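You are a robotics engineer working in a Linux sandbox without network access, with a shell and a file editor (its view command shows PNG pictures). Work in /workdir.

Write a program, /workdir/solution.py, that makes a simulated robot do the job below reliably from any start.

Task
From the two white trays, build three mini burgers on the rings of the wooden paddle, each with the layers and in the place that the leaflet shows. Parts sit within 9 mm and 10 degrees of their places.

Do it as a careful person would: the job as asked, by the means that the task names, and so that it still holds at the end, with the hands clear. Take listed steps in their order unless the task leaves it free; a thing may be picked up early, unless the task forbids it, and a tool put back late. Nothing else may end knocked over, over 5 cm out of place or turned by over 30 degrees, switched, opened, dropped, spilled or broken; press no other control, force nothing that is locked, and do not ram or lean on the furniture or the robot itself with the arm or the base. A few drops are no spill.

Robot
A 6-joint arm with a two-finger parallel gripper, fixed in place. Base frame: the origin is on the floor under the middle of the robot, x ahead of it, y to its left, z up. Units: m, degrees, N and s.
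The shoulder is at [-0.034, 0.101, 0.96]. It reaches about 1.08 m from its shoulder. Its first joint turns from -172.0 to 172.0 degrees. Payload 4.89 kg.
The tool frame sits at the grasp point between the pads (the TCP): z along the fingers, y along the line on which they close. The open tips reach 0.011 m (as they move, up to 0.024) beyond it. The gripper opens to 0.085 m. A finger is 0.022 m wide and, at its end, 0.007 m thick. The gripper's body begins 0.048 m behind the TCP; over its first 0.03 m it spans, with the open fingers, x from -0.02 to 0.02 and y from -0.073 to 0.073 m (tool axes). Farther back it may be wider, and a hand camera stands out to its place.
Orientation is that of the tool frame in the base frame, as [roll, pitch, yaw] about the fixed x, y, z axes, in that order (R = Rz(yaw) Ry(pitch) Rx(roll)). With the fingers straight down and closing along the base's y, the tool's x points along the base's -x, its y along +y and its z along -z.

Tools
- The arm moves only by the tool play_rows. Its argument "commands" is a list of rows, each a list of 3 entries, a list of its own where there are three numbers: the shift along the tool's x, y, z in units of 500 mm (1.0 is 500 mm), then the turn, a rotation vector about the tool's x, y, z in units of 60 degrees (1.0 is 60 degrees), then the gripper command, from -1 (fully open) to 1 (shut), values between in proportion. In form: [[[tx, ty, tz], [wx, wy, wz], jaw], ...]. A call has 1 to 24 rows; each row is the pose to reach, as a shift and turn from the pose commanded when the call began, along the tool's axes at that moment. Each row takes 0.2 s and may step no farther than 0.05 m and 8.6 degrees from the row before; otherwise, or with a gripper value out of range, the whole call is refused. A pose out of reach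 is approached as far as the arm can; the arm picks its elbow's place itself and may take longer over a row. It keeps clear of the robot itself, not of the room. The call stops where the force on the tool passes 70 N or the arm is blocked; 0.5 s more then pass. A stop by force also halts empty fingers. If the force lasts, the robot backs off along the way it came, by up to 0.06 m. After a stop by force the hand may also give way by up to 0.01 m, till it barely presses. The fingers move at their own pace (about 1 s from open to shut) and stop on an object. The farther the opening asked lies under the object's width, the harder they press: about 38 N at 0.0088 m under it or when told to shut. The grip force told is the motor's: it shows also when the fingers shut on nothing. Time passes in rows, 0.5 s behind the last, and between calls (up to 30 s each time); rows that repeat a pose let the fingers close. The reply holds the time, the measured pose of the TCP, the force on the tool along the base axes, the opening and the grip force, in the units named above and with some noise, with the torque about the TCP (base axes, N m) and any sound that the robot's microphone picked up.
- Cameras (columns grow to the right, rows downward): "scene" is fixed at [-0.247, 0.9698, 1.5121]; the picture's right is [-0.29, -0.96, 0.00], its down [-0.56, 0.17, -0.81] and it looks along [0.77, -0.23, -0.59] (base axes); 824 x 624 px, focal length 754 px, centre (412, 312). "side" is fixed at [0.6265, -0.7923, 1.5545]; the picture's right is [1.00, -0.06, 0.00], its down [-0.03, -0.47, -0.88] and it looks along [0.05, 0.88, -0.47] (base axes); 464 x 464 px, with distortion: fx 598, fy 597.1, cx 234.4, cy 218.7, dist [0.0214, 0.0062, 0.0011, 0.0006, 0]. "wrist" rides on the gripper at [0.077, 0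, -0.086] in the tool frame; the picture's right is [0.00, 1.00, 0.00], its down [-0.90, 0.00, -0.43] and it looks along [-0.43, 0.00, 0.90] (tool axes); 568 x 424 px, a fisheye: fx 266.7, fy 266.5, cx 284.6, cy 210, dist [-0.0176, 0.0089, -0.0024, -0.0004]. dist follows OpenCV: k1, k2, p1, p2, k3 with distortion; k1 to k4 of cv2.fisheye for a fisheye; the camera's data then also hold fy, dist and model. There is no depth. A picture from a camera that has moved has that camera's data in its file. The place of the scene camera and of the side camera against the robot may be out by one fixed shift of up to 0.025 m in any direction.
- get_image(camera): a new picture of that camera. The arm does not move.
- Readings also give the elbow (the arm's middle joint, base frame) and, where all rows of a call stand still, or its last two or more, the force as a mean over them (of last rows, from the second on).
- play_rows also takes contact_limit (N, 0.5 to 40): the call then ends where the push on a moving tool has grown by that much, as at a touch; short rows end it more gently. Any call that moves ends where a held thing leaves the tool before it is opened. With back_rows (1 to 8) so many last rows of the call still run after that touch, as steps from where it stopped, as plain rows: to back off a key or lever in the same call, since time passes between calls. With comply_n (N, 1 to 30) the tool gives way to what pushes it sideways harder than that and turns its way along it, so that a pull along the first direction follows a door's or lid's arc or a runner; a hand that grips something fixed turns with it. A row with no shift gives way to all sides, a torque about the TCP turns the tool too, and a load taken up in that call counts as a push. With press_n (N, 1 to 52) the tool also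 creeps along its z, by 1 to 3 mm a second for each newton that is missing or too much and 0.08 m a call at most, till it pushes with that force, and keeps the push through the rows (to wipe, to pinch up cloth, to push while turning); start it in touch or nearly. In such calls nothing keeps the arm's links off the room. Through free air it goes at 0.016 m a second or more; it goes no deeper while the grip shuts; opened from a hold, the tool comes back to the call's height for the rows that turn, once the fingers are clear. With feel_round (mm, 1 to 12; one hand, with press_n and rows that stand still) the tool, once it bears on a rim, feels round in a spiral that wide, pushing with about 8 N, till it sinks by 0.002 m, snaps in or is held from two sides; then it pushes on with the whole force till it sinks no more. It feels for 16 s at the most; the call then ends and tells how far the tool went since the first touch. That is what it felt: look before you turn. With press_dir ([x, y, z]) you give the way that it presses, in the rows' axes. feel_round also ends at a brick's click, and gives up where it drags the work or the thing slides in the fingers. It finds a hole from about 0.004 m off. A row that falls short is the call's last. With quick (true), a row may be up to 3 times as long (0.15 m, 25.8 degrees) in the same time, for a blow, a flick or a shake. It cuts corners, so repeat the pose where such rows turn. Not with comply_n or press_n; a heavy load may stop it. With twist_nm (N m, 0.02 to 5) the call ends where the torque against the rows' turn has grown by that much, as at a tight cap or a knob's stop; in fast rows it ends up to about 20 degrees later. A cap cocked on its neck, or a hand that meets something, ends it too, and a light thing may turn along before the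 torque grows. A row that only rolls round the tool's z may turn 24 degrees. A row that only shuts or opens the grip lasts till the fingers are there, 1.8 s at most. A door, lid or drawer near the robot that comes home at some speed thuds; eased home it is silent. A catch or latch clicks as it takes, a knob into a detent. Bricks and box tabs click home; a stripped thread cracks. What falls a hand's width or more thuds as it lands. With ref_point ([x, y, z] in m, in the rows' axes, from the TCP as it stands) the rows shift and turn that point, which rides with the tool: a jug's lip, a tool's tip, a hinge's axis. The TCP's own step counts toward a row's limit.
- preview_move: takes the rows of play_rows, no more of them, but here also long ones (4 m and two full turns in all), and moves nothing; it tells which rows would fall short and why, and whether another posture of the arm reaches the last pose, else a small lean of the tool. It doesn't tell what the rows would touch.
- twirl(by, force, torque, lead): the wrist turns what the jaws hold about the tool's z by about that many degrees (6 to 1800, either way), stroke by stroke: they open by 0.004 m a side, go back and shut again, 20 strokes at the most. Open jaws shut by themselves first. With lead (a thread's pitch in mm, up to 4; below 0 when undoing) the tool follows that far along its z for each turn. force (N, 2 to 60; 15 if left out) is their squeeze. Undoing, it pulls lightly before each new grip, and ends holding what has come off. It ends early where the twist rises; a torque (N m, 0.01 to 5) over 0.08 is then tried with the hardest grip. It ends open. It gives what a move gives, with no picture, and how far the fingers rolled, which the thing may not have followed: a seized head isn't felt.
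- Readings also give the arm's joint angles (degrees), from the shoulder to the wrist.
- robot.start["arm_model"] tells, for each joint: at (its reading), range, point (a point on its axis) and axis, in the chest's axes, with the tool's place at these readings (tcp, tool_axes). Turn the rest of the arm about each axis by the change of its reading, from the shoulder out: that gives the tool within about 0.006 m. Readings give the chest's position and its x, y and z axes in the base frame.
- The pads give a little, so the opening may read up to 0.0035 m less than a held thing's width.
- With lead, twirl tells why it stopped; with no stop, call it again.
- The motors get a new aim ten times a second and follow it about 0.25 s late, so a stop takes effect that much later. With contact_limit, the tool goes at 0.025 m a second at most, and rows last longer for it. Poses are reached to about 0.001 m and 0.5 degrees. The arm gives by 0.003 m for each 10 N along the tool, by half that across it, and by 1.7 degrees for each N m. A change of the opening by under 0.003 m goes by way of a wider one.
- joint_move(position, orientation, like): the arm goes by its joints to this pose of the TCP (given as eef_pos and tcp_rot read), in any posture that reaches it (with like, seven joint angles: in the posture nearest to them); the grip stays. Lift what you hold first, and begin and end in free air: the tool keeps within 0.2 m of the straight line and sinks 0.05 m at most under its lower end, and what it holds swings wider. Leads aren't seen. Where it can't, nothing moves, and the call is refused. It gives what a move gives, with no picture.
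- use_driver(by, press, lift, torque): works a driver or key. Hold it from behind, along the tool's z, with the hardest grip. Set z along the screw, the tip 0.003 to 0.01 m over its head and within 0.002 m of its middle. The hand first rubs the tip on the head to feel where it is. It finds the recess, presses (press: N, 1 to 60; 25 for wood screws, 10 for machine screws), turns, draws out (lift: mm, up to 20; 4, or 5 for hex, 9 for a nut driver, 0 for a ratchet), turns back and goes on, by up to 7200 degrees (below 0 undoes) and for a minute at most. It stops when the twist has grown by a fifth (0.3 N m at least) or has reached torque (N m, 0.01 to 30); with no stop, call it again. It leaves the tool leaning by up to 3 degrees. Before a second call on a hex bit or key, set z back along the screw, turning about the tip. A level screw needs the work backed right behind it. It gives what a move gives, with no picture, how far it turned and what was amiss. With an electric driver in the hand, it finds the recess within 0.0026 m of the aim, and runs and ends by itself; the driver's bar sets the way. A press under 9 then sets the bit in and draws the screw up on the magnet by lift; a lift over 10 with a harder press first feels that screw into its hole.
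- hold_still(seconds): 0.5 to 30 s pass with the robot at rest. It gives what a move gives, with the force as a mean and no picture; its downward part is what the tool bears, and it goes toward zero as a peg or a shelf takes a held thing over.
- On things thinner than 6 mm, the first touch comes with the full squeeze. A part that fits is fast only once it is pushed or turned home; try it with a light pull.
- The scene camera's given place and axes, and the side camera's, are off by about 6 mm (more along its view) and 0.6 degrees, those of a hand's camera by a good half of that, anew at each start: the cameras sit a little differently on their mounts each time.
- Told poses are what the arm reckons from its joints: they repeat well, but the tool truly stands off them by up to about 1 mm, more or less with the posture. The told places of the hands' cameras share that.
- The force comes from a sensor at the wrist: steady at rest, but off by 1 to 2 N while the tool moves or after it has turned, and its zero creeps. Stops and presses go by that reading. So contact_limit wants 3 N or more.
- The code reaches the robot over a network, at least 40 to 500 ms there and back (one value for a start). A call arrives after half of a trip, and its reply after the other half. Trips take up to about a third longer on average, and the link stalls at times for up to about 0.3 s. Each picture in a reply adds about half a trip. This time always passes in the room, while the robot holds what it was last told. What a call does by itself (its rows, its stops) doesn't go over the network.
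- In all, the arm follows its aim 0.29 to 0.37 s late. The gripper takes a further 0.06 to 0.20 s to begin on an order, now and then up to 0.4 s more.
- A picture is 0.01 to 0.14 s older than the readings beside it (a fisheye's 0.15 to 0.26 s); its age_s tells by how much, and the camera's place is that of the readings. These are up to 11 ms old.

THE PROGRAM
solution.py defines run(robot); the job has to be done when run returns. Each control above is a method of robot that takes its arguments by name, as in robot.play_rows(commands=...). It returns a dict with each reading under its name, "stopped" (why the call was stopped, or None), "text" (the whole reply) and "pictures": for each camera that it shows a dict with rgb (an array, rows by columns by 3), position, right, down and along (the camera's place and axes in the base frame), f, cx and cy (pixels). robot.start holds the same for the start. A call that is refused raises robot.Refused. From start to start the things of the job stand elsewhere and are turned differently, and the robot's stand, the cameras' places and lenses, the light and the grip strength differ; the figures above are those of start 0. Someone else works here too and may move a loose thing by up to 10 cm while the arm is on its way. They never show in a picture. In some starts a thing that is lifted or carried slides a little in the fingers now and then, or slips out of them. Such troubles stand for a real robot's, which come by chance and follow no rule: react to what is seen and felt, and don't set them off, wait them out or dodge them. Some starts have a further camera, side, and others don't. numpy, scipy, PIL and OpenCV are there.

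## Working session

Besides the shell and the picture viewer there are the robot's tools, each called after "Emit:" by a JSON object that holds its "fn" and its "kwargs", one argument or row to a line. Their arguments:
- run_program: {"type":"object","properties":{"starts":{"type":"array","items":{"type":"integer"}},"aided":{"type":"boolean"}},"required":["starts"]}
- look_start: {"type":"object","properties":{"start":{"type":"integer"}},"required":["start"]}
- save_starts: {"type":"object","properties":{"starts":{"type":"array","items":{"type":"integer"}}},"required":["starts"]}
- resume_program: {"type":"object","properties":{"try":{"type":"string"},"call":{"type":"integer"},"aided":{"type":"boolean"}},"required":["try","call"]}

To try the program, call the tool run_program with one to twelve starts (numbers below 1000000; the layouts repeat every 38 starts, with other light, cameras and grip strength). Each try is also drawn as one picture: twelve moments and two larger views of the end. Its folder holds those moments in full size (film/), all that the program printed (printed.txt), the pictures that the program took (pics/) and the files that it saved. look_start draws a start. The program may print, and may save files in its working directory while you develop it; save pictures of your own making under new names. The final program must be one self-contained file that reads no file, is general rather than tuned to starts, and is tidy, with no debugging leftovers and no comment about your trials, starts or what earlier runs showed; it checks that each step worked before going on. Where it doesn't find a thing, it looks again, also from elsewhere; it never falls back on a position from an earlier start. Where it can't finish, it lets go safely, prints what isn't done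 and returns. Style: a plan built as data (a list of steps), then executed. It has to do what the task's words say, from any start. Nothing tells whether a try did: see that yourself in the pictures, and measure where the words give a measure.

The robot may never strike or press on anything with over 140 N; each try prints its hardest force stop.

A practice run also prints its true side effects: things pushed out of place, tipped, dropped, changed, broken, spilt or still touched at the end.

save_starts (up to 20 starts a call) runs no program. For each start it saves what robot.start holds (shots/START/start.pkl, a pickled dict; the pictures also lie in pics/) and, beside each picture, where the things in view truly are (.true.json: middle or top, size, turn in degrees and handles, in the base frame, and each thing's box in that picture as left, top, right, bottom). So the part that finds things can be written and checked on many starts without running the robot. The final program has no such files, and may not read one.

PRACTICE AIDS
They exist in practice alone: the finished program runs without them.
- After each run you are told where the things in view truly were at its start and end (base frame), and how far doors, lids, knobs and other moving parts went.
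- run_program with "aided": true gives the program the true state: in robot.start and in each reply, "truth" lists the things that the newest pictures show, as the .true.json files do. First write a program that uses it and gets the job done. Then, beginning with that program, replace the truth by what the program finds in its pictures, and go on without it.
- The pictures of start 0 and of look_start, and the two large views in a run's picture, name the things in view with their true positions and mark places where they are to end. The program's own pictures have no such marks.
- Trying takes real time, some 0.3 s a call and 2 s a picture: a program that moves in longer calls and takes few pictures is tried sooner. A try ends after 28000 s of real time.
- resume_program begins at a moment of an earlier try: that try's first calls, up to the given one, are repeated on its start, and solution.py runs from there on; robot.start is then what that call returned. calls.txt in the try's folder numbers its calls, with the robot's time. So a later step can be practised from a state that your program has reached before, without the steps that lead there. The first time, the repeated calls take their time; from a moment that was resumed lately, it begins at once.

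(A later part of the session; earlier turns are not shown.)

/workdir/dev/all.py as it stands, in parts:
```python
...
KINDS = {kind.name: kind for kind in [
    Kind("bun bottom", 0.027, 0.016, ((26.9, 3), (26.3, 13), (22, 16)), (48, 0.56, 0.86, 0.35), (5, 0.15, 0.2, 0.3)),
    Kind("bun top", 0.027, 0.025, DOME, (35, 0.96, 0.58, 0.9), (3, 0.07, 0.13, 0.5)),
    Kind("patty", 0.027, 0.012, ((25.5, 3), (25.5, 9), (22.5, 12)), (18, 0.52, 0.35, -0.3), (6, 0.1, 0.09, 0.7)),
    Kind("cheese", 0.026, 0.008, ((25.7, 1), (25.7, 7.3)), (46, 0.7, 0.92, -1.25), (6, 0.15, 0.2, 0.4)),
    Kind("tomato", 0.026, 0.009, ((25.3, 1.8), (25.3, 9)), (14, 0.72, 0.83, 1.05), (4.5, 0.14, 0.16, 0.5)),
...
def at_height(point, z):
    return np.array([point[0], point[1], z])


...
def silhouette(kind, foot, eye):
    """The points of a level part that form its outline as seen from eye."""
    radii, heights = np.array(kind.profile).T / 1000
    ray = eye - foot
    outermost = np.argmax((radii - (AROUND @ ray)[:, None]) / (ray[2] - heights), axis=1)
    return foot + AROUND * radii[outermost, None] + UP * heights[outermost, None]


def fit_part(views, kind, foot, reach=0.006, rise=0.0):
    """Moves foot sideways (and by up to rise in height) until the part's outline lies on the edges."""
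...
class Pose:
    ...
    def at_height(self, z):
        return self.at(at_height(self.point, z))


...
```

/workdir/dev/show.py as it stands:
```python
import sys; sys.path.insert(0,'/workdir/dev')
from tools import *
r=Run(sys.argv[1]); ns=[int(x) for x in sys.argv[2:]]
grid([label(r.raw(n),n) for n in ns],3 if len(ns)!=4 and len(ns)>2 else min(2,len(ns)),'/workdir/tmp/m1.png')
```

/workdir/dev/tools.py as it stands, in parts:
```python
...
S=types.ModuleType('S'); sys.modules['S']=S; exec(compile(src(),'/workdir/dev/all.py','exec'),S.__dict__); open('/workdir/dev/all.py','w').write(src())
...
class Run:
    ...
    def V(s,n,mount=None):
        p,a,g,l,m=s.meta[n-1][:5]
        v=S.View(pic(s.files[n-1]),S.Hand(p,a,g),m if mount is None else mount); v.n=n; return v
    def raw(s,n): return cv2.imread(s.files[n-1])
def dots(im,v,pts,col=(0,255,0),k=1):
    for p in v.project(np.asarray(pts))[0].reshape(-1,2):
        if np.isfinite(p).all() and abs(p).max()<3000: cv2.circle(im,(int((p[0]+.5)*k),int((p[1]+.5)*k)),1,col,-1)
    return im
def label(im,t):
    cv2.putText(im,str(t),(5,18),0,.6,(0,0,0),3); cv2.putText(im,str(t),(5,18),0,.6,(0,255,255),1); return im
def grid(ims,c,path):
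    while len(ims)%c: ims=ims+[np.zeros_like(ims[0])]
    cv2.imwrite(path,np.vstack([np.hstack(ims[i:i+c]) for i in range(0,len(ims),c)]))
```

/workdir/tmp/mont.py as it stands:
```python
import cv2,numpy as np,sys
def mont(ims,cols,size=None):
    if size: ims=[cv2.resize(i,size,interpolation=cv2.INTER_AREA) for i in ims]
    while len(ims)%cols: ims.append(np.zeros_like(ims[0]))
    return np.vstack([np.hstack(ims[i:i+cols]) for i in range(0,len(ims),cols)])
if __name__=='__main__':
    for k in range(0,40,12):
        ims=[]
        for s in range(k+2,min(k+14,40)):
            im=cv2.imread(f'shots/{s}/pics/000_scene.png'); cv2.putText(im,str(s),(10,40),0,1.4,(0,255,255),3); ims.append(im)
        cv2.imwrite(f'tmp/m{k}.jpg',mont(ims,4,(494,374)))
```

View /workdir/tmp/m1.png

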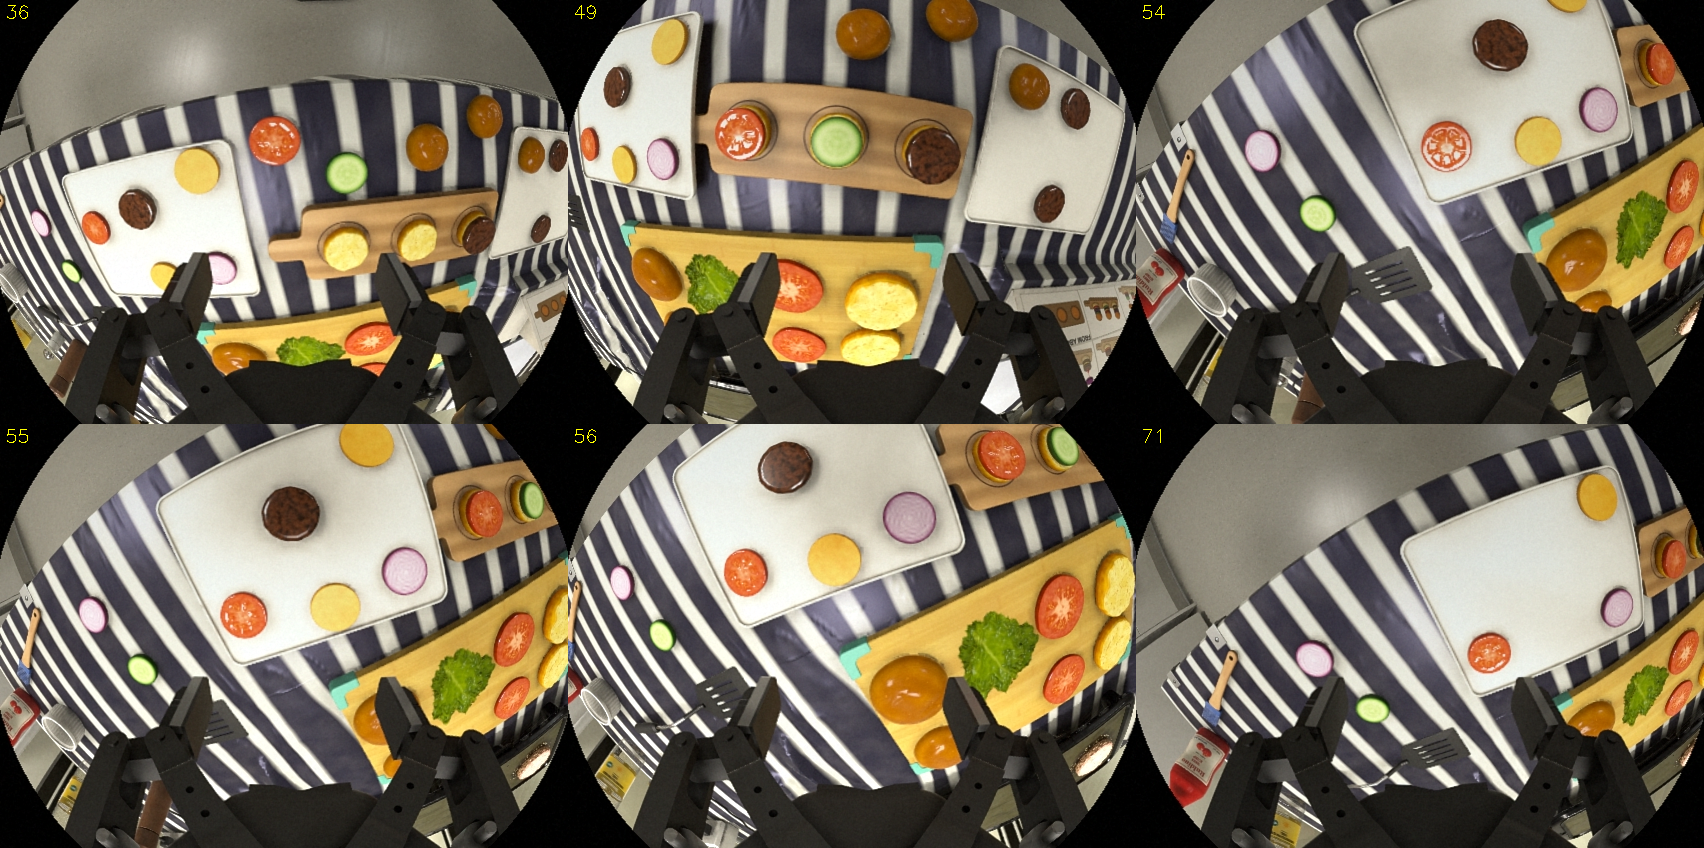

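```bash
cd /workdir; awk '$1>236 && $1<345' runs/009_start12/trace.txt | grep -v "choose_grip" | cut -c1-260; ls runs/009_start12; grep -n "" runs/009_start12/calls.txt | awk 'NR<4'
```

```text
 239.7   feel_down [, P([0.6417, 0.4472, 0.833],135,0), 0.006] -> True dz=-0.4 dxy=0.5 gap=0.0521 F=[0.7, 0.0, 0.7]
 239.7   confirm [V46, tomato, [0.6417, 0.4472, 0.832], 0.014] -> [0.6416, 0.4473, 0.832] d=0.2 fit=0.82 unl=1.4 rival=5.3 patty by=place
 241.8   set_gap [, 0.062] -> None 0.0619 0.0
 243.6 > inspect []
 245.4   confirm_paddle V47 True B([0.5792, 0.5099, 0.816],-45.3) d=0.4 fit=0.66 wood=1.00 by=view_paddle
 245.4   confirm [V47, patty, [0.5148, 0.5749, 0.832], 0.012] -> [0.5138, 0.5768, 0.832] d=2.0 fit=0.62 unl=0.4 rival=4.5 tomato by=check_stack
 245.4   confirm [V47, cucumber, [0.5781, 0.511, 0.832], 0.012] -> [0.5768, 0.5125, 0.832] d=2.0 fit=0.68 unl=0.9 rival=7.8 bun bottom by=check_stack
 245.4   confirm [V47, tomato, [0.6415, 0.4471, 0.832], 0.012] -> [0.6414, 0.4466, 0.832] d=0.4 fit=0.72 unl=0.5 rival=13.0 bun bottom by=check_stack
 245.4 > perform [, cheese as layer 3 on ring 1]
 245.4 > pick [, <cheese [0.6762, 0.2613, 0.804]>]
 248.6   confirm [V48, cheese, [0.6762, 0.2613, 0.804], 0.014] -> [0.6745, 0.2627, 0.804] d=2.1 fit=0.76 unl=0.4 rival=5.1 bun bottom by=refresh
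 248.6   find_parts [[V48]] -> [] 
 254.0   feel_down [, P([0.6745, 0.2627, 0.8016],135,0), 0.008] -> True dz=-0.3 dxy=0.2 gap=0.0619 F=[-1.0, -0.7, 0.9]
 261.8   set_gap [, 0.0455] -> None 0.054 17.1
 261.8 > place [, cheese as layer 3 on ring 1]
 267.2 !! perform Setback('the cheese has left the fingers')
 267.2 > tidy_up []
 267.2 > free_hand []
 269.1   set_gap [, 0.062] -> None 0.0619 0.1
 270.9 > search_near [, [0.5132, 0.5744, 0.8641]]
 278.8   find_parts [[V49, V50, V51], [0.81, 0.832, 0.854]] -> [<bun top [0.4925, 0.4445, 0.7965]>, <bun top [0.4043, 0.4792, 0.7985]>, <bun top [0.365, 0.5878, 0.8003]>, <patty [0.4019, 0.7407, 0.8049]>, <patty [0.3069, 0.6468, 0.8049]>, <cheese [0.6459, 0.29
 278.8 > inspect []
 283.7   confirm_paddle V52 True B([0.5795, 0.5104, 0.816],-45.3) d=0.6 fit=0.70 wood=1.00 by=view_paddle
 283.7   confirm [V52, patty, [0.5152, 0.5755, 0.832], 0.012] -> [0.5144, 0.5772, 0.832] d=1.9 fit=0.66 unl=1.2 rival=5.7 tomato by=check_stack
 283.7   confirm [V52, cucumber, [0.5785, 0.5115, 0.832], 0.012] -> [0.5775, 0.5128, 0.832] d=1.6 fit=0.72 unl=1.4 rival=9.5 bun bottom by=check_stack
 283.7   confirm [V52, tomato, [0.6417, 0.4475, 0.832], 0.012] -> [0.6418, 0.4471, 0.832] d=0.4 fit=0.72 unl=0.4 rival=10.4 patty by=check_stack
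 283.7 > perform [, cheese as layer 3 on ring 1]
 283.7 > pick [, <cheese [0.84, 0.3024, 0.804]>]
 287.6   confirm [V53, cheese, [0.84, 0.3024, 0.804], 0.014] -> None d=13.7 fit=0.16 unl=247.4 rival=20.2 onion by=refresh
 287.6 > search_near [, [0.84, 0.3024, 0.804]]
 294.1   find_parts [[V54, V55, V56], [0.81, 0.832, 0.854]] -> [<patty [0.7407, 0.2652, 0.8138]>, <tomato [0.8567, 0.2568, 0.8039]>, <cheese [0.8113, 0.3424, 0.8128]>, <cucumber [0.9811, 0.147, 0.8013]>, <onion [0.7457, 0.3914, 0.8197]>, <onion [0.9282, 0.0608
 294.1 !! perform Setback('the cheese is not where it was')
 294.1 > tidy_up []
 294.1 > free_hand []
 294.1 > pick [, <patty [0.7407, 0.2652, 0.8138] perched astray>]
 298.8   confirm [V57, patty, [0.7407, 0.2652, 0.8138], 0.014] -> [0.7397, 0.2655, 0.8138] d=1.1 fit=0.77 unl=0.2 rival=3.9 tomato by=refresh
 298.8   confirm [V57, patty, [0.7651, 0.2226, 0.804]] -> None d=10.3 fit=0.09 unl=203.1 rival=23.0 cucumber by=refresh
 298.8   confirm [V57, onion, [0.7729, 0.3512, 0.804]] -> None d=4.6 fit=0.15 unl=17.9 rival=144.6 cucumber by=refresh
 298.8   confirm [V57, cheese, [0.6459, 0.2979, 0.8107]] -> [0.6418, 0.3026, 0.8107] d=6.3 fit=0.81 unl=0.3 rival=5.7 bun bottom by=refresh
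 298.8   confirm [V57, cheese, [0.8113, 0.3424, 0.8128]] -> [0.8118, 0.3423, 0.8128] d=0.5 fit=0.69 unl=0.5 rival=5.1 bun bottom by=refresh
 298.8   confirm [V57, onion, [0.7457, 0.3914, 0.8197]] -> [0.7448, 0.3911, 0.8197] d=1.0 fit=0.70 unl=0.7 rival=25.8 patty by=refresh
 298.8   find_parts [[V57]] -> [] 
 303.9   feel_down [, P([0.7397, 0.2655, 0.8144],135,0), 0] -> False dz=-0.3 dxy=0.8 gap=0.0641 F=[-1.0, 0.6, 0.0]
 307.2   set_gap [, 0.0475] -> None 0.0535 12.9
 307.2 > free_hand []
 319.4   feel_down [, P([0.3538, 0.6936, 0.8046],185,0), 0.015] -> True dz=1.2 dxy=0.0 gap=0.0532 F=[0.4, 0.4, 0.9]
 321.4   set_gap [, 0.064] -> None 0.0647 0.0
 323.2 > inspect []
 326.6   confirm_paddle V58 True B([0.5792, 0.5101, 0.816],-45.2) d=0.4 fit=0.65 wood=1.00 by=view_paddle
 326.6   confirm [V58, patty, [0.5148, 0.5751, 0.832], 0.012] -> [0.5139, 0.5769, 0.832] d=2.0 fit=0.62 unl=0.4 rival=4.9 tomato by=check_stack
 326.6   confirm [V58, cucumber, [0.5782, 0.5112, 0.832], 0.012] -> [0.5769, 0.5127, 0.832] d=2.0 fit=0.68 unl=1.0 rival=8.4 bun bottom by=check_stack
 326.6   confirm [V58, tomato, [0.6416, 0.4473, 0.832], 0.012] -> [0.6416, 0.4468, 0.832] d=0.5 fit=0.71 unl=0.4 rival=12.2 bun bottom by=check_stack
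 326.6 > tidy_up []
 326.6 > free_hand []
 326.6 > pick [, <cheese [0.8118, 0.3423, 0.8128] perched astray>]
 329.9   confirm [V59, cheese, [0.8118, 0.3423, 0.8128], 0.014] -> [0.8115, 0.3418, 0.8128] d=0.6 fit=0.77 unl=0.4 rival=4.2 bun bottom by=refresh
 329.9   confirm [V59, onion, [0.7729, 0.3512, 0.804]] -> None d=8.9 fit=0.14 unl=15.3 rival=6.4 cheese by=refresh
 329.9   confirm [V59, cheese, [0.6418, 0.3026, 0.8107]] -> [0.6387, 0.2988, 0.8107] d=4.9 fit=0.77 unl=0.5 rival=6.6 bun top by=refresh
 329.9   confirm [V59, onion, [0.7448, 0.3911, 0.8197]] -> [0.746, 0.3915, 0.8197] d=1.3 fit=0.75 unl=0.2 rival=27.2 patty by=refresh
 329.9   find_parts [[V59]] -> [] 
 334.9   feel_down [, P([0.8115, 0.3418, 0.8137],135,0), 0] -> True dz=2.6 dxy=0.9 gap=0.0619 F=[-0.3, 0.2, 1.0]
 337.8   confirm [V60, cheese, [0.8115, 0.3418, 0.8128], 0.014] -> [0.8108, 0.3422, 0.8128] d=0.9 fit=0.78 unl=0.4 rival=5.8 bun bottom by=refresh
 337.8   confirm [V60, onion, [0.7729, 0.3512, 0.804]] -> None d=9.9 fit=0.12 unl=16.6 rival=41.5 patty by=refresh
 337.8   confirm [V60, onion, [0.746, 0.3915, 0.8197]] -> [0.7456, 0.3921, 0.8197] d=0.7 fit=0.77 unl=0.3 rival=26.1 patty by=refresh
 337.8   find_parts [[V60]] -> [] 
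 342.7   feel_down [, P([0.8108, 0.3422, 0.8137],110,0), 0] -> False dz=1.4 dxy=0.7 gap=0.0619 F=[-0.8, -0.6, 3.1]
calls.txt
film
film.png
pics
printed.txt
solution.py
trace.txt
views.pkl
1:1 0.2 s get_image
2:2 3.7 s play_rows
3:3 6.7 s play_rows
```

```bash
cd /workdir; awk '$1>245 && $1<262' runs/009_start12/trace.txt | grep "choose_grip"; cat > tmp/gaps.py <<'E'
import re,glob,collections,sys
d=collections.defaultdict(list)
for f in sorted(sum((glob.glob(a+'/trace.txt') for a in sys.argv[1:]),[])):
    k=None
    for l in open(f):
        m=re.search(r'choose_grip \[, <([a-z ]+) \[.*P\(.*,(\d+),(\d+)\) room=(\S+)',l)
        if m: k,lean,room=m[1],int(m[3]),float(m[4])
        m=re.search(r'set_gap \[, (\S+)\] -> None (\S+) (\S+)',l)
        if m and float(m[1])<.05: d[k].append((round(1000*float(m[2]),1),lean,room,float(m[3]),f.split('/')[-2]))
for k,v in d.items():
    v.sort(); print(k,len(v),'min',v[:2],'med',v[len(v)//2][0],'max',v[-3:])
r=sorted((x[2],k,x[1],x[4]) for k,v in d.items() for x in v); print(r[:12])
E
python3 tmp/gaps.py 'runs/00[789]*'; awk '$2>250 && $2<270' runs/009_start12/calls.txt; python3 dev/show.py 009_start12 48 49
```

```text
 245.4   choose_grip [, <cheese [0.6762, 0.2613, 0.804]>, []] -> P([0.6762, 0.2613, 0.804],135,0) room=2.6
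 248.6   choose_grip [, <cheese [0.6745, 0.2627, 0.804]>, []] -> P([0.6745, 0.2627, 0.804],135,0) room=2.8
bun bottom 61 min [(52.1, 32, 2.0, 11.2, '009_start1'), (52.1, 32, 2.1, 11.4, '009_start1')] med 53.5 max [(54.1, 15, 21.4, 15.6, '009_start4'), (54.1, 24, 3.0, 17.2, '009_start8'), (54.1, 24, 3.2, 35.1, '008_start38')]
bun top 82 min [(51.9, 0, 7.0, 15.1, '009_start7'), (52.0, 0, 4.9, 14.7, '009_start6')] med 53.5 max [(54.1, 0, 15.0, 14.8, '009_start4'), (54.1, 0, 15.1, 17.7, '009_start4'), (55.7, 0, 4.2, 14.8, '009_start1')]
patty 73 min [(52.8, 0, 49.0, 25.2, '009_start5'), (52.9, 0, 15.4, 17.8, '007_start0')] med 53.7 max [(54.1, 24, 10.2, 15.9, '009_start4'), (54.1, 24, 11.2, 37.4, '008_start38'), (54.1, 24, 12.3, 17.4, '009_start8')]
cucumber 34 min [(45.1, 0, 9.0, 23.3, '008_start23'), (45.1, 0, 12.1, 11.0, '008_start29')] med 45.6 max [(46.1, 0, 4.9, 35.7, '009_start10'), (46.1, 0, 25.1, 33.6, '009_start10'), (46.1, 24, 6.8, 22.8, '008_start23')]
tomato 36 min [(46.0, 0, 43.7, 0.5, '008_start29'), (50.9, 0, 20.0, 23.1, '008_start24')] med 51.5 max [(52.1, 0, 31.0, 13.6, '009_start12'), (52.1, 0, 36.1, 26.2, '009_start5'), (52.1, 15, 3.1, 17.4, '009_start8')]
cheese 38 min [(45.6, 0, 61.7, 0.8, '009_start12'), (50.7, 0, 12.8, 11.5, '009_start12')] med 51.6 max [(52.1, 0, 22.6, 25.9, '009_start5'), (52.1, 0, 31.0, 17.5, '009_start8'), (54.0, 0, 2.8, 17.1, '009_start12')]
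onion 34 min [(48.7, 15, 44.6, 15.2, '009_start36'), (49.0, 0, 20.0, 23.2, '008_start24')] med 49.6 max [(50.2, 0, 22.6, 34.1, '008_start38'), (50.2, 0, 26.2, 17.9, '009_start8'), (50.2, 0, 42.0, 34.7, '008_start38')]
[(-2.1, 'bun top', 0, '009_start1'), (-1.6, 'bun top', 0, '009_start1'), (-1.2, 'bun top', 0, '009_start1'), (-1.1, 'bun top', 0, '009_start1'), (-1.0, 'bun top', 0, '009_start1'), (-1.0, 'bun top', 0, '009_start1'), (-0.9, 'bun top', 15, '009_start1'), (-0.8, 'bun top', 0, '009_start1'), (-0.7, 'bun bottom', 15, '009_start1'), (-0.6, 'bun top', 0, '009_start1'), (-0.6, 'bun top', 0, '009_start1'), (0.2, 'bun top', 0, '009_start1')]
132 254.0 s play_rows
133 255.4 s play_rows
134 261.8 s play_rows
135 267.2 s play_rows
136 269.1 s play_rows
```

View /workdir/tmp/m1.png

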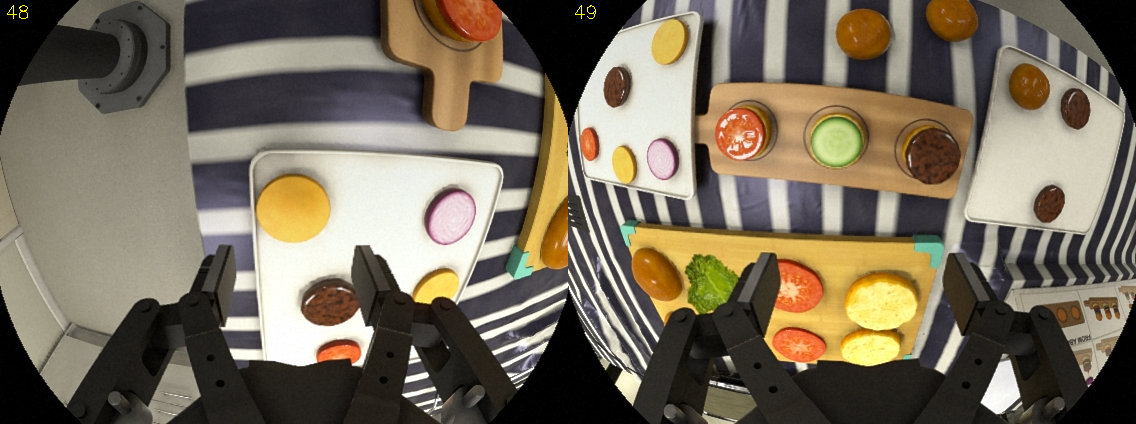

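```bash
cd /workdir; awk '$1>540 && $1<745' runs/009_start12/trace.txt | grep -v "by=refresh\|find_parts\|> inspect\|> free" | cut -c1-200 | sed 's/ rival=.*by=/ by=/'
```

```text
 543.3   feel_down [, P([0.6451, 0.4419, 0.8416],135,0), 0.006] -> True dz=-0.1 dxy=0.2 gap=0.0535 F=[-0.3, 0.3, 0.7]
 543.3   confirm [V86, patty, [0.6418, 0.4471, 0.841], 0.014] -> [0.6385, 0.4484, 0.841] d=3.6 fit=0.45 unl=1.8 by=place
 545.2   set_gap [, 0.064] -> None 0.0636 0.1
 549.0   confirm_paddle V87 True B([0.5794, 0.51, 0.816],-45.3) d=0.1 fit=0.62 wood=0.99 by=view_paddle
 549.0   confirm [V87, cheese, [0.5151, 0.575, 0.844], 0.012] -> [0.516, 0.5746, 0.844] d=1.0 fit=0.68 unl=0.3 by=check_stack
 549.0   confirm [V87, patty, [0.5784, 0.511, 0.841], 0.012] -> [0.5781, 0.5117, 0.841] d=0.7 fit=0.62 unl=0.5 by=check_stack
 549.0   confirm [V87, patty, [0.6417, 0.447, 0.841], 0.012] -> [0.6434, 0.4434, 0.841] d=4.0 fit=0.49 unl=0.5 by=check_stack
 551.6   confirm [V88, patty, [0.6417, 0.447, 0.841], 0.022] -> [0.6448, 0.4431, 0.841] d=5.0 fit=0.61 unl=0.8 by=check_stack
 551.6 > perform [, patty as layer 4 on ring 1]
 551.6 > pick [, <patty [0.3061, 0.6464, 0.804]>]
 551.6   choose_grip [, <patty [0.3061, 0.6464, 0.804]>, []] -> P([0.3061, 0.6464, 0.804],205,0) room=11.0
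 556.1   choose_grip [, <patty [0.3068, 0.6463, 0.804]>, []] -> P([0.3068, 0.6463, 0.804],205,0) room=11.0
 561.2   feel_down [, P([0.3068, 0.6463, 0.8012],205,0), 0.008] -> True dz=-0.4 dxy=0.6 gap=0.0641 F=[0.5, -1.0, 1.9]
 564.6   set_gap [, 0.0475] -> None 0.054 12.6
 564.6 > place [, patty as layer 4 on ring 1]
 568.8   confirm_paddle V90 True B([0.5789, 0.5099, 0.816],-45.1) d=0.6 fit=0.69 wood=0.99 by=place
 572.1   feel_down [, P([0.5151, 0.575, 0.8526],135,0), 0.006] -> True dz=-0.5 dxy=0.5 gap=0.054 F=[0.2, 0.1, 1.3]
 572.1   confirm [V91, patty, [0.5151, 0.575, 0.852], 0.014] -> [0.5144, 0.5767, 0.852] d=1.8 fit=0.46 unl=0.7 by=place
 574.3   set_gap [, 0.064] -> None 0.0641 0.1
 578.1   confirm_paddle V92 True B([0.5791, 0.51, 0.816],-45.3) d=0.3 fit=0.61 wood=0.99 by=view_paddle
 578.1   confirm [V92, patty, [0.5147, 0.575, 0.852], 0.012] -> [0.5147, 0.5764, 0.852] d=1.4 fit=0.62 unl=0.5 by=check_stack
 578.1   confirm [V92, patty, [0.578, 0.5111, 0.841], 0.012] -> [0.5776, 0.5118, 0.841] d=0.8 fit=0.61 unl=0.4 by=check_stack
 578.1   confirm [V92, patty, [0.6414, 0.4471, 0.841], 0.012] -> [0.6429, 0.4433, 0.841] d=4.2 fit=0.48 unl=0.5 by=check_stack
 580.5   confirm [V93, patty, [0.6414, 0.4471, 0.841], 0.022] -> [0.6445, 0.4432, 0.841] d=5.0 fit=0.60 unl=0.9 by=check_stack
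 580.5 > tidy_up []
 580.5 > pick [, <patty [0.6445, 0.4432, 0.841] perched astray>]
 580.5   choose_grip [, <patty [0.6445, 0.4432, 0.841] perched astray>, []] -> P([0.6445, 0.4432, 0.841],135,0) room=61.0
 582.6   choose_grip [, <patty [0.6439, 0.4433, 0.841] perched astray>, []] -> P([0.6439, 0.4433, 0.841],135,0) room=61.0
 587.7   feel_down [, P([0.6439, 0.4433, 0.8416],135,0), 0] -> False dz=-0.3 dxy=1.0 gap=0.0641 F=[-0.2, -0.2, 0.5]
 591.0   set_gap [, 0.0475] -> None 0.0535 13.4
 603.0   feel_down [, P([0.4013, 0.7412, 0.8046],210,0), 0.015] -> True dz=0.1 dxy=0.3 gap=0.0535 F=[0.2, 0.7, 0.9]
 604.8   set_gap [, 0.064] -> None 0.0641 0.0
 610.3   confirm_paddle V95 True B([0.5794, 0.5096, 0.816],-45.3) d=0.5 fit=0.62 wood=1.00 by=view_paddle
 610.3   confirm [V95, patty, [0.515, 0.5745, 0.852], 0.012] -> [0.5148, 0.5761, 0.852] d=1.6 fit=0.63 unl=0.9 by=check_stack
 610.3   confirm [V95, patty, [0.5783, 0.5106, 0.841], 0.012] -> [0.578, 0.5114, 0.841] d=0.8 fit=0.59 unl=0.7 by=check_stack
 610.3   confirm [V95, tomato, [0.6417, 0.4467, 0.832], 0.012] -> [0.6419, 0.4463, 0.832] d=0.5 fit=0.71 unl=0.3 by=check_stack
 610.3 > perform [, patty as layer 3 on ring 3]
 610.3 > pick [, <patty [0.4013, 0.7412, 0.804]>]
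 610.3   choose_grip [, <patty [0.4013, 0.7412, 0.804]>, []] -> P([0.4013, 0.7412, 0.804],210,0) room=12.1
 614.7   choose_grip [, <patty [0.4028, 0.7428, 0.804]>, []] -> P([0.4028, 0.7428, 0.804],215,0) room=13.0
 619.8   feel_down [, P([0.4028, 0.7428, 0.8011],215,0), 0.008] -> True dz=-0.1 dxy=0.1 gap=0.0641 F=[-1.4, 0.4, 0.8]
 623.2   set_gap [, 0.0475] -> None 0.054 12.2
 623.2 > place [, patty as layer 3 on ring 3]
 629.9   confirm_paddle V97 True B([0.5797, 0.5097, 0.816],-45.3) d=0.4 fit=0.72 wood=0.99 by=place
 634.0   feel_down [, P([0.6417, 0.4467, 0.8416],135,0), 0.006] -> True dz=-0.0 dxy=0.4 gap=0.054 F=[-0.2, 0.4, 1.8]
 634.0   confirm [V98, patty, [0.6417, 0.4467, 0.841], 0.014] -> [0.6394, 0.4488, 0.841] d=3.1 fit=0.46 unl=1.2 by=place
 638.5   feel_down [, P([0.6435, 0.4446, 0.8416],135,0), 0.006] -> True dz=-0.3 dxy=0.3 gap=0.054 F=[-0.2, -0.2, 0.7]
 638.5   confirm [V99, patty, [0.6417, 0.4467, 0.841], 0.014] -> [0.6401, 0.4502, 0.841] d=3.9 fit=0.43 unl=1.4 by=place
 642.8   feel_down [, P([0.6452, 0.4416, 0.8416],135,0), 0.006] -> True dz=-0.2 dxy=0.2 gap=0.054 F=[-0.9, -0.4, 0.5]
 642.8   confirm [V100, patty, [0.6417, 0.4467, 0.841], 0.014] -> [0.6398, 0.4492, 0.841] d=3.1 fit=0.44 unl=2.1 by=place
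 644.7   set_gap [, 0.064] -> None 0.0641 0.0
 648.5   confirm_paddle V101 True B([0.5793, 0.5101, 0.816],-45.3) d=0.6 fit=0.62 wood=0.99 by=view_paddle
 648.5   confirm [V101, patty, [0.515, 0.5751, 0.852], 0.012] -> [0.5151, 0.5765, 0.852] d=1.4 fit=0.62 unl=0.6 by=check_stack
 648.5   confirm [V101, patty, [0.5783, 0.5112, 0.841], 0.012] -> [0.5779, 0.5119, 0.841] d=0.8 fit=0.62 unl=0.5 by=check_stack
 648.5   confirm [V101, patty, [0.6416, 0.4472, 0.841], 0.012] -> [0.6435, 0.4431, 0.841] d=4.5 fit=0.48 unl=0.5 by=check_stack
 650.9   confirm [V102, patty, [0.6416, 0.4472, 0.841], 0.022] -> [0.6448, 0.4424, 0.841] d=5.8 fit=0.59 unl=1.0 by=check_stack
 650.9 > tidy_up []
 650.9 > pick [, <patty [0.6448, 0.4424, 0.841] perched astray>]
 650.9   choose_grip [, <patty [0.6448, 0.4424, 0.841] perched astray>, []] -> P([0.6448, 0.4424, 0.841],135,0) room=61.0
 653.0   choose_grip [, <patty [0.6442, 0.4427, 0.841] perched astray>, []] -> P([0.6442, 0.4427, 0.841],135,0) room=61.0
 658.2   feel_down [, P([0.6442, 0.4427, 0.8416],135,0), 0] -> False dz=0.8 dxy=0.8 gap=0.0641 F=[-0.2, 0.9, -0.2]
 661.5   set_gap [, 0.0475] -> None 0.054 13.3
 673.3   feel_down [, P([0.4013, 0.7412, 0.8046],210,0), 0.015] -> True dz=-0.0 dxy=0.6 gap=0.054 F=[0.4, 0.9, 1.3]
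 675.1   set_gap [, 0.064] -> None 0.0641 0.0
 680.7   confirm_paddle V104 True B([0.579, 0.5106, 0.816],-45.2) d=0.5 fit=0.61 wood=1.00 by=view_paddle
 680.7   confirm [V104, patty, [0.5146, 0.5755, 0.852], 0.012] -> [0.5146, 0.5769, 0.852] d=1.4 fit=0.62 unl=0.6 by=check_stack
 680.7   confirm [V104, patty, [0.578, 0.5116, 0.841], 0.012] -> [0.5777, 0.5122, 0.841] d=0.7 fit=0.60 unl=0.5 by=check_stack
 680.7   confirm [V104, tomato, [0.6414, 0.4477, 0.832], 0.012] -> [0.6417, 0.4473, 0.832] d=0.6 fit=0.71 unl=0.3 by=check_stack
 680.7 > perform [, patty as layer 3 on ring 3]
 680.7 > pick [, <patty [0.4013, 0.7412, 0.804]>]
 680.7   choose_grip [, <patty [0.4013, 0.7412, 0.804]>, []] -> P([0.4013, 0.7412, 0.804],210,0) room=12.1
 685.0   choose_grip [, <patty [0.4028, 0.7423, 0.804]>, []] -> P([0.4028, 0.7423, 0.804],215,0) room=13.4
 690.2   feel_down [, P([0.4028, 0.7423, 0.8011],215,0), 0.008] -> True dz=-0.2 dxy=0.5 gap=0.0641 F=[0.6, 0.2, 1.2]
 693.7   set_gap [, 0.0475] -> None 0.054 12.4
 693.7 > place [, patty as layer 3 on ring 3]
 700.5   confirm_paddle V106 True B([0.5798, 0.5098, 0.816],-45.2) d=1.0 fit=0.72 wood=0.98 by=place
 704.8   feel_down [, P([0.6414, 0.4477, 0.8416],135,0), 0.006] -> True dz=-0.6 dxy=0.9 gap=0.054 F=[1.5, 0.0, 0.3]
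 704.8   confirm [V107, patty, [0.6414, 0.4477, 0.841], 0.014] -> [0.6402, 0.45, 0.841] d=2.5 fit=0.51 unl=1.3 by=place
 709.1   feel_down [, P([0.6428, 0.4466, 0.8416],135,0), 0.006] -> True dz=-0.4 dxy=0.4 gap=0.054 F=[-0.3, 0.5, 0.7]
 709.1   confirm [V108, patty, [0.6414, 0.4477, 0.841], 0.014] -> [0.64, 0.4505, 0.841] d=3.1 fit=0.42 unl=1.0 by=place
 713.4   feel_down [, P([0.6442, 0.4439, 0.8416],135,0), 0.006] -> True dz=-0.4 dxy=0.8 gap=0.054 F=[-0.1, -0.4, 1.4]
 713.4   confirm [V109, patty, [0.6414, 0.4477, 0.841], 0.014] -> [0.6403, 0.4512, 0.841] d=3.7 fit=0.43 unl=1.1 by=place
 715.4   set_gap [, 0.064] -> None 0.0641 0.1
 719.1   confirm_paddle V110 True B([0.5793, 0.5099, 0.816],-45.3) d=0.7 fit=0.62 wood=1.00 by=view_paddle
 719.1   confirm [V110, patty, [0.5149, 0.575, 0.852], 0.012] -> [0.5149, 0.5765, 0.852] d=1.5 fit=0.63 unl=0.6 by=check_stack
 719.1   confirm [V110, patty, [0.5782, 0.511, 0.841], 0.012] -> [0.578, 0.5117, 0.841] d=0.7 fit=0.60 unl=0.6 by=check_stack
 719.1   confirm [V110, patty, [0.6415, 0.447, 0.841], 0.012] -> [0.6433, 0.4457, 0.841] d=2.2 fit=0.51 unl=0.6 by=check_stack
 719.1 > perform [, cheese as layer 4 on ring 2]
 719.1 > pick [, <cheese [0.5782, 0.393, 0.8]>]
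 719.1   choose_grip [, <cheese [0.5782, 0.393, 0.8]>, []] -> P([0.5782, 0.393, 0.8],210,0) room=13.2
 723.5   choose_grip [, <cheese [0.5791, 0.3927, 0.8]>, []] -> P([0.5791, 0.3927, 0.8],210,0) room=12.8
 728.4   feel_down [, P([0.5791, 0.3927, 0.7975],210,0), 0.008] -> True dz=0.1 dxy=0.5 gap=0.0624 F=[0.0, -0.1, -0.2]
 731.8   set_gap [, 0.0455] -> None 0.0507 11.5
 731.8 > place [, cheese as layer 4 on ring 2]
 736.2   confirm_paddle V112 True B([0.5802, 0.5095, 0.816],-45.3) d=1.0 fit=0.73 wood=1.00 by=place
 739.6   feel_down [, P([0.5782, 0.511, 0.854],135,0), 0.006] -> True dz=0.2 dxy=0.2 gap=0.0507 F=[0.1, 0.2, 0.2]
 739.6   confirm [V113, cheese, [0.5782, 0.511, 0.853], 0.014] -> [0.5776, 0.5119, 0.853] d=1.1 fit=0.64 unl=0.8 by=place
 741.8   set_gap [, 0.062] -> None 0.0624 0.0
```

```bash
cd /workdir; grep -n "!!\|0.259, 0.79\|search_near\|find_parts \[\[V[0-9]*, V[0-9]*, V[0-9]*\]" runs/009_start6/trace.txt | cut -c1-600 | head -12; cat runs/009_start*/printed.txt | grep -v "^All\|^Not" | sed 's/.*: //' | sort | uniq -c
```

```text
58: 135.2 > search_near [, [0.1224, 0.7665, 0.8]]
59: 144.1   find_parts [[V28, V29, V30], [0.81, 0.832, 0.854]] -> [<bun top [0.3847, 0.6688, 0.7967]>, <bun bottom [0.1286, 0.7966, 0.8019]>, <patty [0.3652, 0.7767, 0.8039]>, <patty [0.2706, 0.682, 0.8047]>, <patty [0.1808, 0.8406, 0.8015]>] 
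60: 144.1 !! perform Setback('the bun bottom is not where it was')
344: 558.0 > search_near [, [0.378, 0.6689, 0.804]]
345: 566.5   find_parts [[V90, V91, V92], [0.81, 0.832, 0.854, 0.876, 0.898, 0.92]] -> [<bun top [0.4275, 0.7182, 0.7969]>, <bun top [0.2575, 0.7945, 0.7963]>] 
346: 566.5 !! perform Setback('the bun top is not where it was')
352: 571.8   confirm [V93, bun top, [0.2594, 0.7905, 0.804]] -> [0.259, 0.7907, 0.804] d=0.4 fit=0.68 unl=0.3 rival=4.6 bun bottom by=refresh
387: 631.4 > pick [, <bun top [0.259, 0.7907, 0.804]>]
388: 631.4   choose_grip [, <bun top [0.259, 0.7907, 0.804]>, []] -> P([0.259, 0.7907, 0.804],135,0) room=29.6
389: 636.1   confirm [V100, bun top, [0.259, 0.7907, 0.804], 0.014] -> None d=20.2 fit=0.05 unl=639.7 rival=23.0 cucumber by=refresh
390: 636.1 > search_near [, [0.259, 0.7907, 0.804]]
391: 645.9   find_parts [[V101, V102, V103], [0.81, 0.832, 0.854, 0.876, 0.898, 0.92]] -> [<bun top [0.1815, 0.8416, 0.7955]>] 
      1 The patty lies 5 mm off ring 3.
      1 The patty lies 6 mm off ring 3.
      2 the bun bottom is not where it was.
      1 the bun top has left the fingers.
      2 the bun top is not where it was.
      1 the cheese has left the fingers.
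      1 the cheese is not where it was.
      1 the cucumber is not where it was.
      1 the fingers shut to 46 mm where the cheese was.
      2 the held thing left the tool; the commanded pose is now the measured one).
      1 the onion is not where it was.
      2 the patty is not where it was.
      1 the tomato has left the fingers.
```

```bash
cd /workdir; cat > tmp/a1.py <<'E'
import sys; sys.path.insert(0,'/workdir/dev')
from tools import *
r=Run('009_start12'); ims=[]
for n,kn,top in ((98,'patty',[0.6417, 0.4467, 0.841]),(100,'patty',[0.6417, 0.4467, 0.841]),(91,'patty',[0.5151, 0.575, 0.852]),(113,'cheese',[0.5782, 0.511, 0.853])):
    v=r.V(n); k=S.KINDS[kn]; ft,fit=S.fit_part([v],k,np.array(top),.014)
    im=cv2.resize(r.raw(n),None,fx=2.5,fy=2.5,interpolation=cv2.INTER_CUBIC)
    dots(im,v,S.silhouette(k,ft,v.position),(0,255,0),2.5)
    dots(im,v,S.silhouette(k,S.at_height(r.meta[n-1][3][1],top[2]),v.position),(255,255,0),2.5)
    ims.append(label(im[380:1000,330:1100].copy(),n))
grid(ims,2,'/workdir/tmp/m1.png')
E
python3 tmp/a1.py
```

```text
(no output)
```

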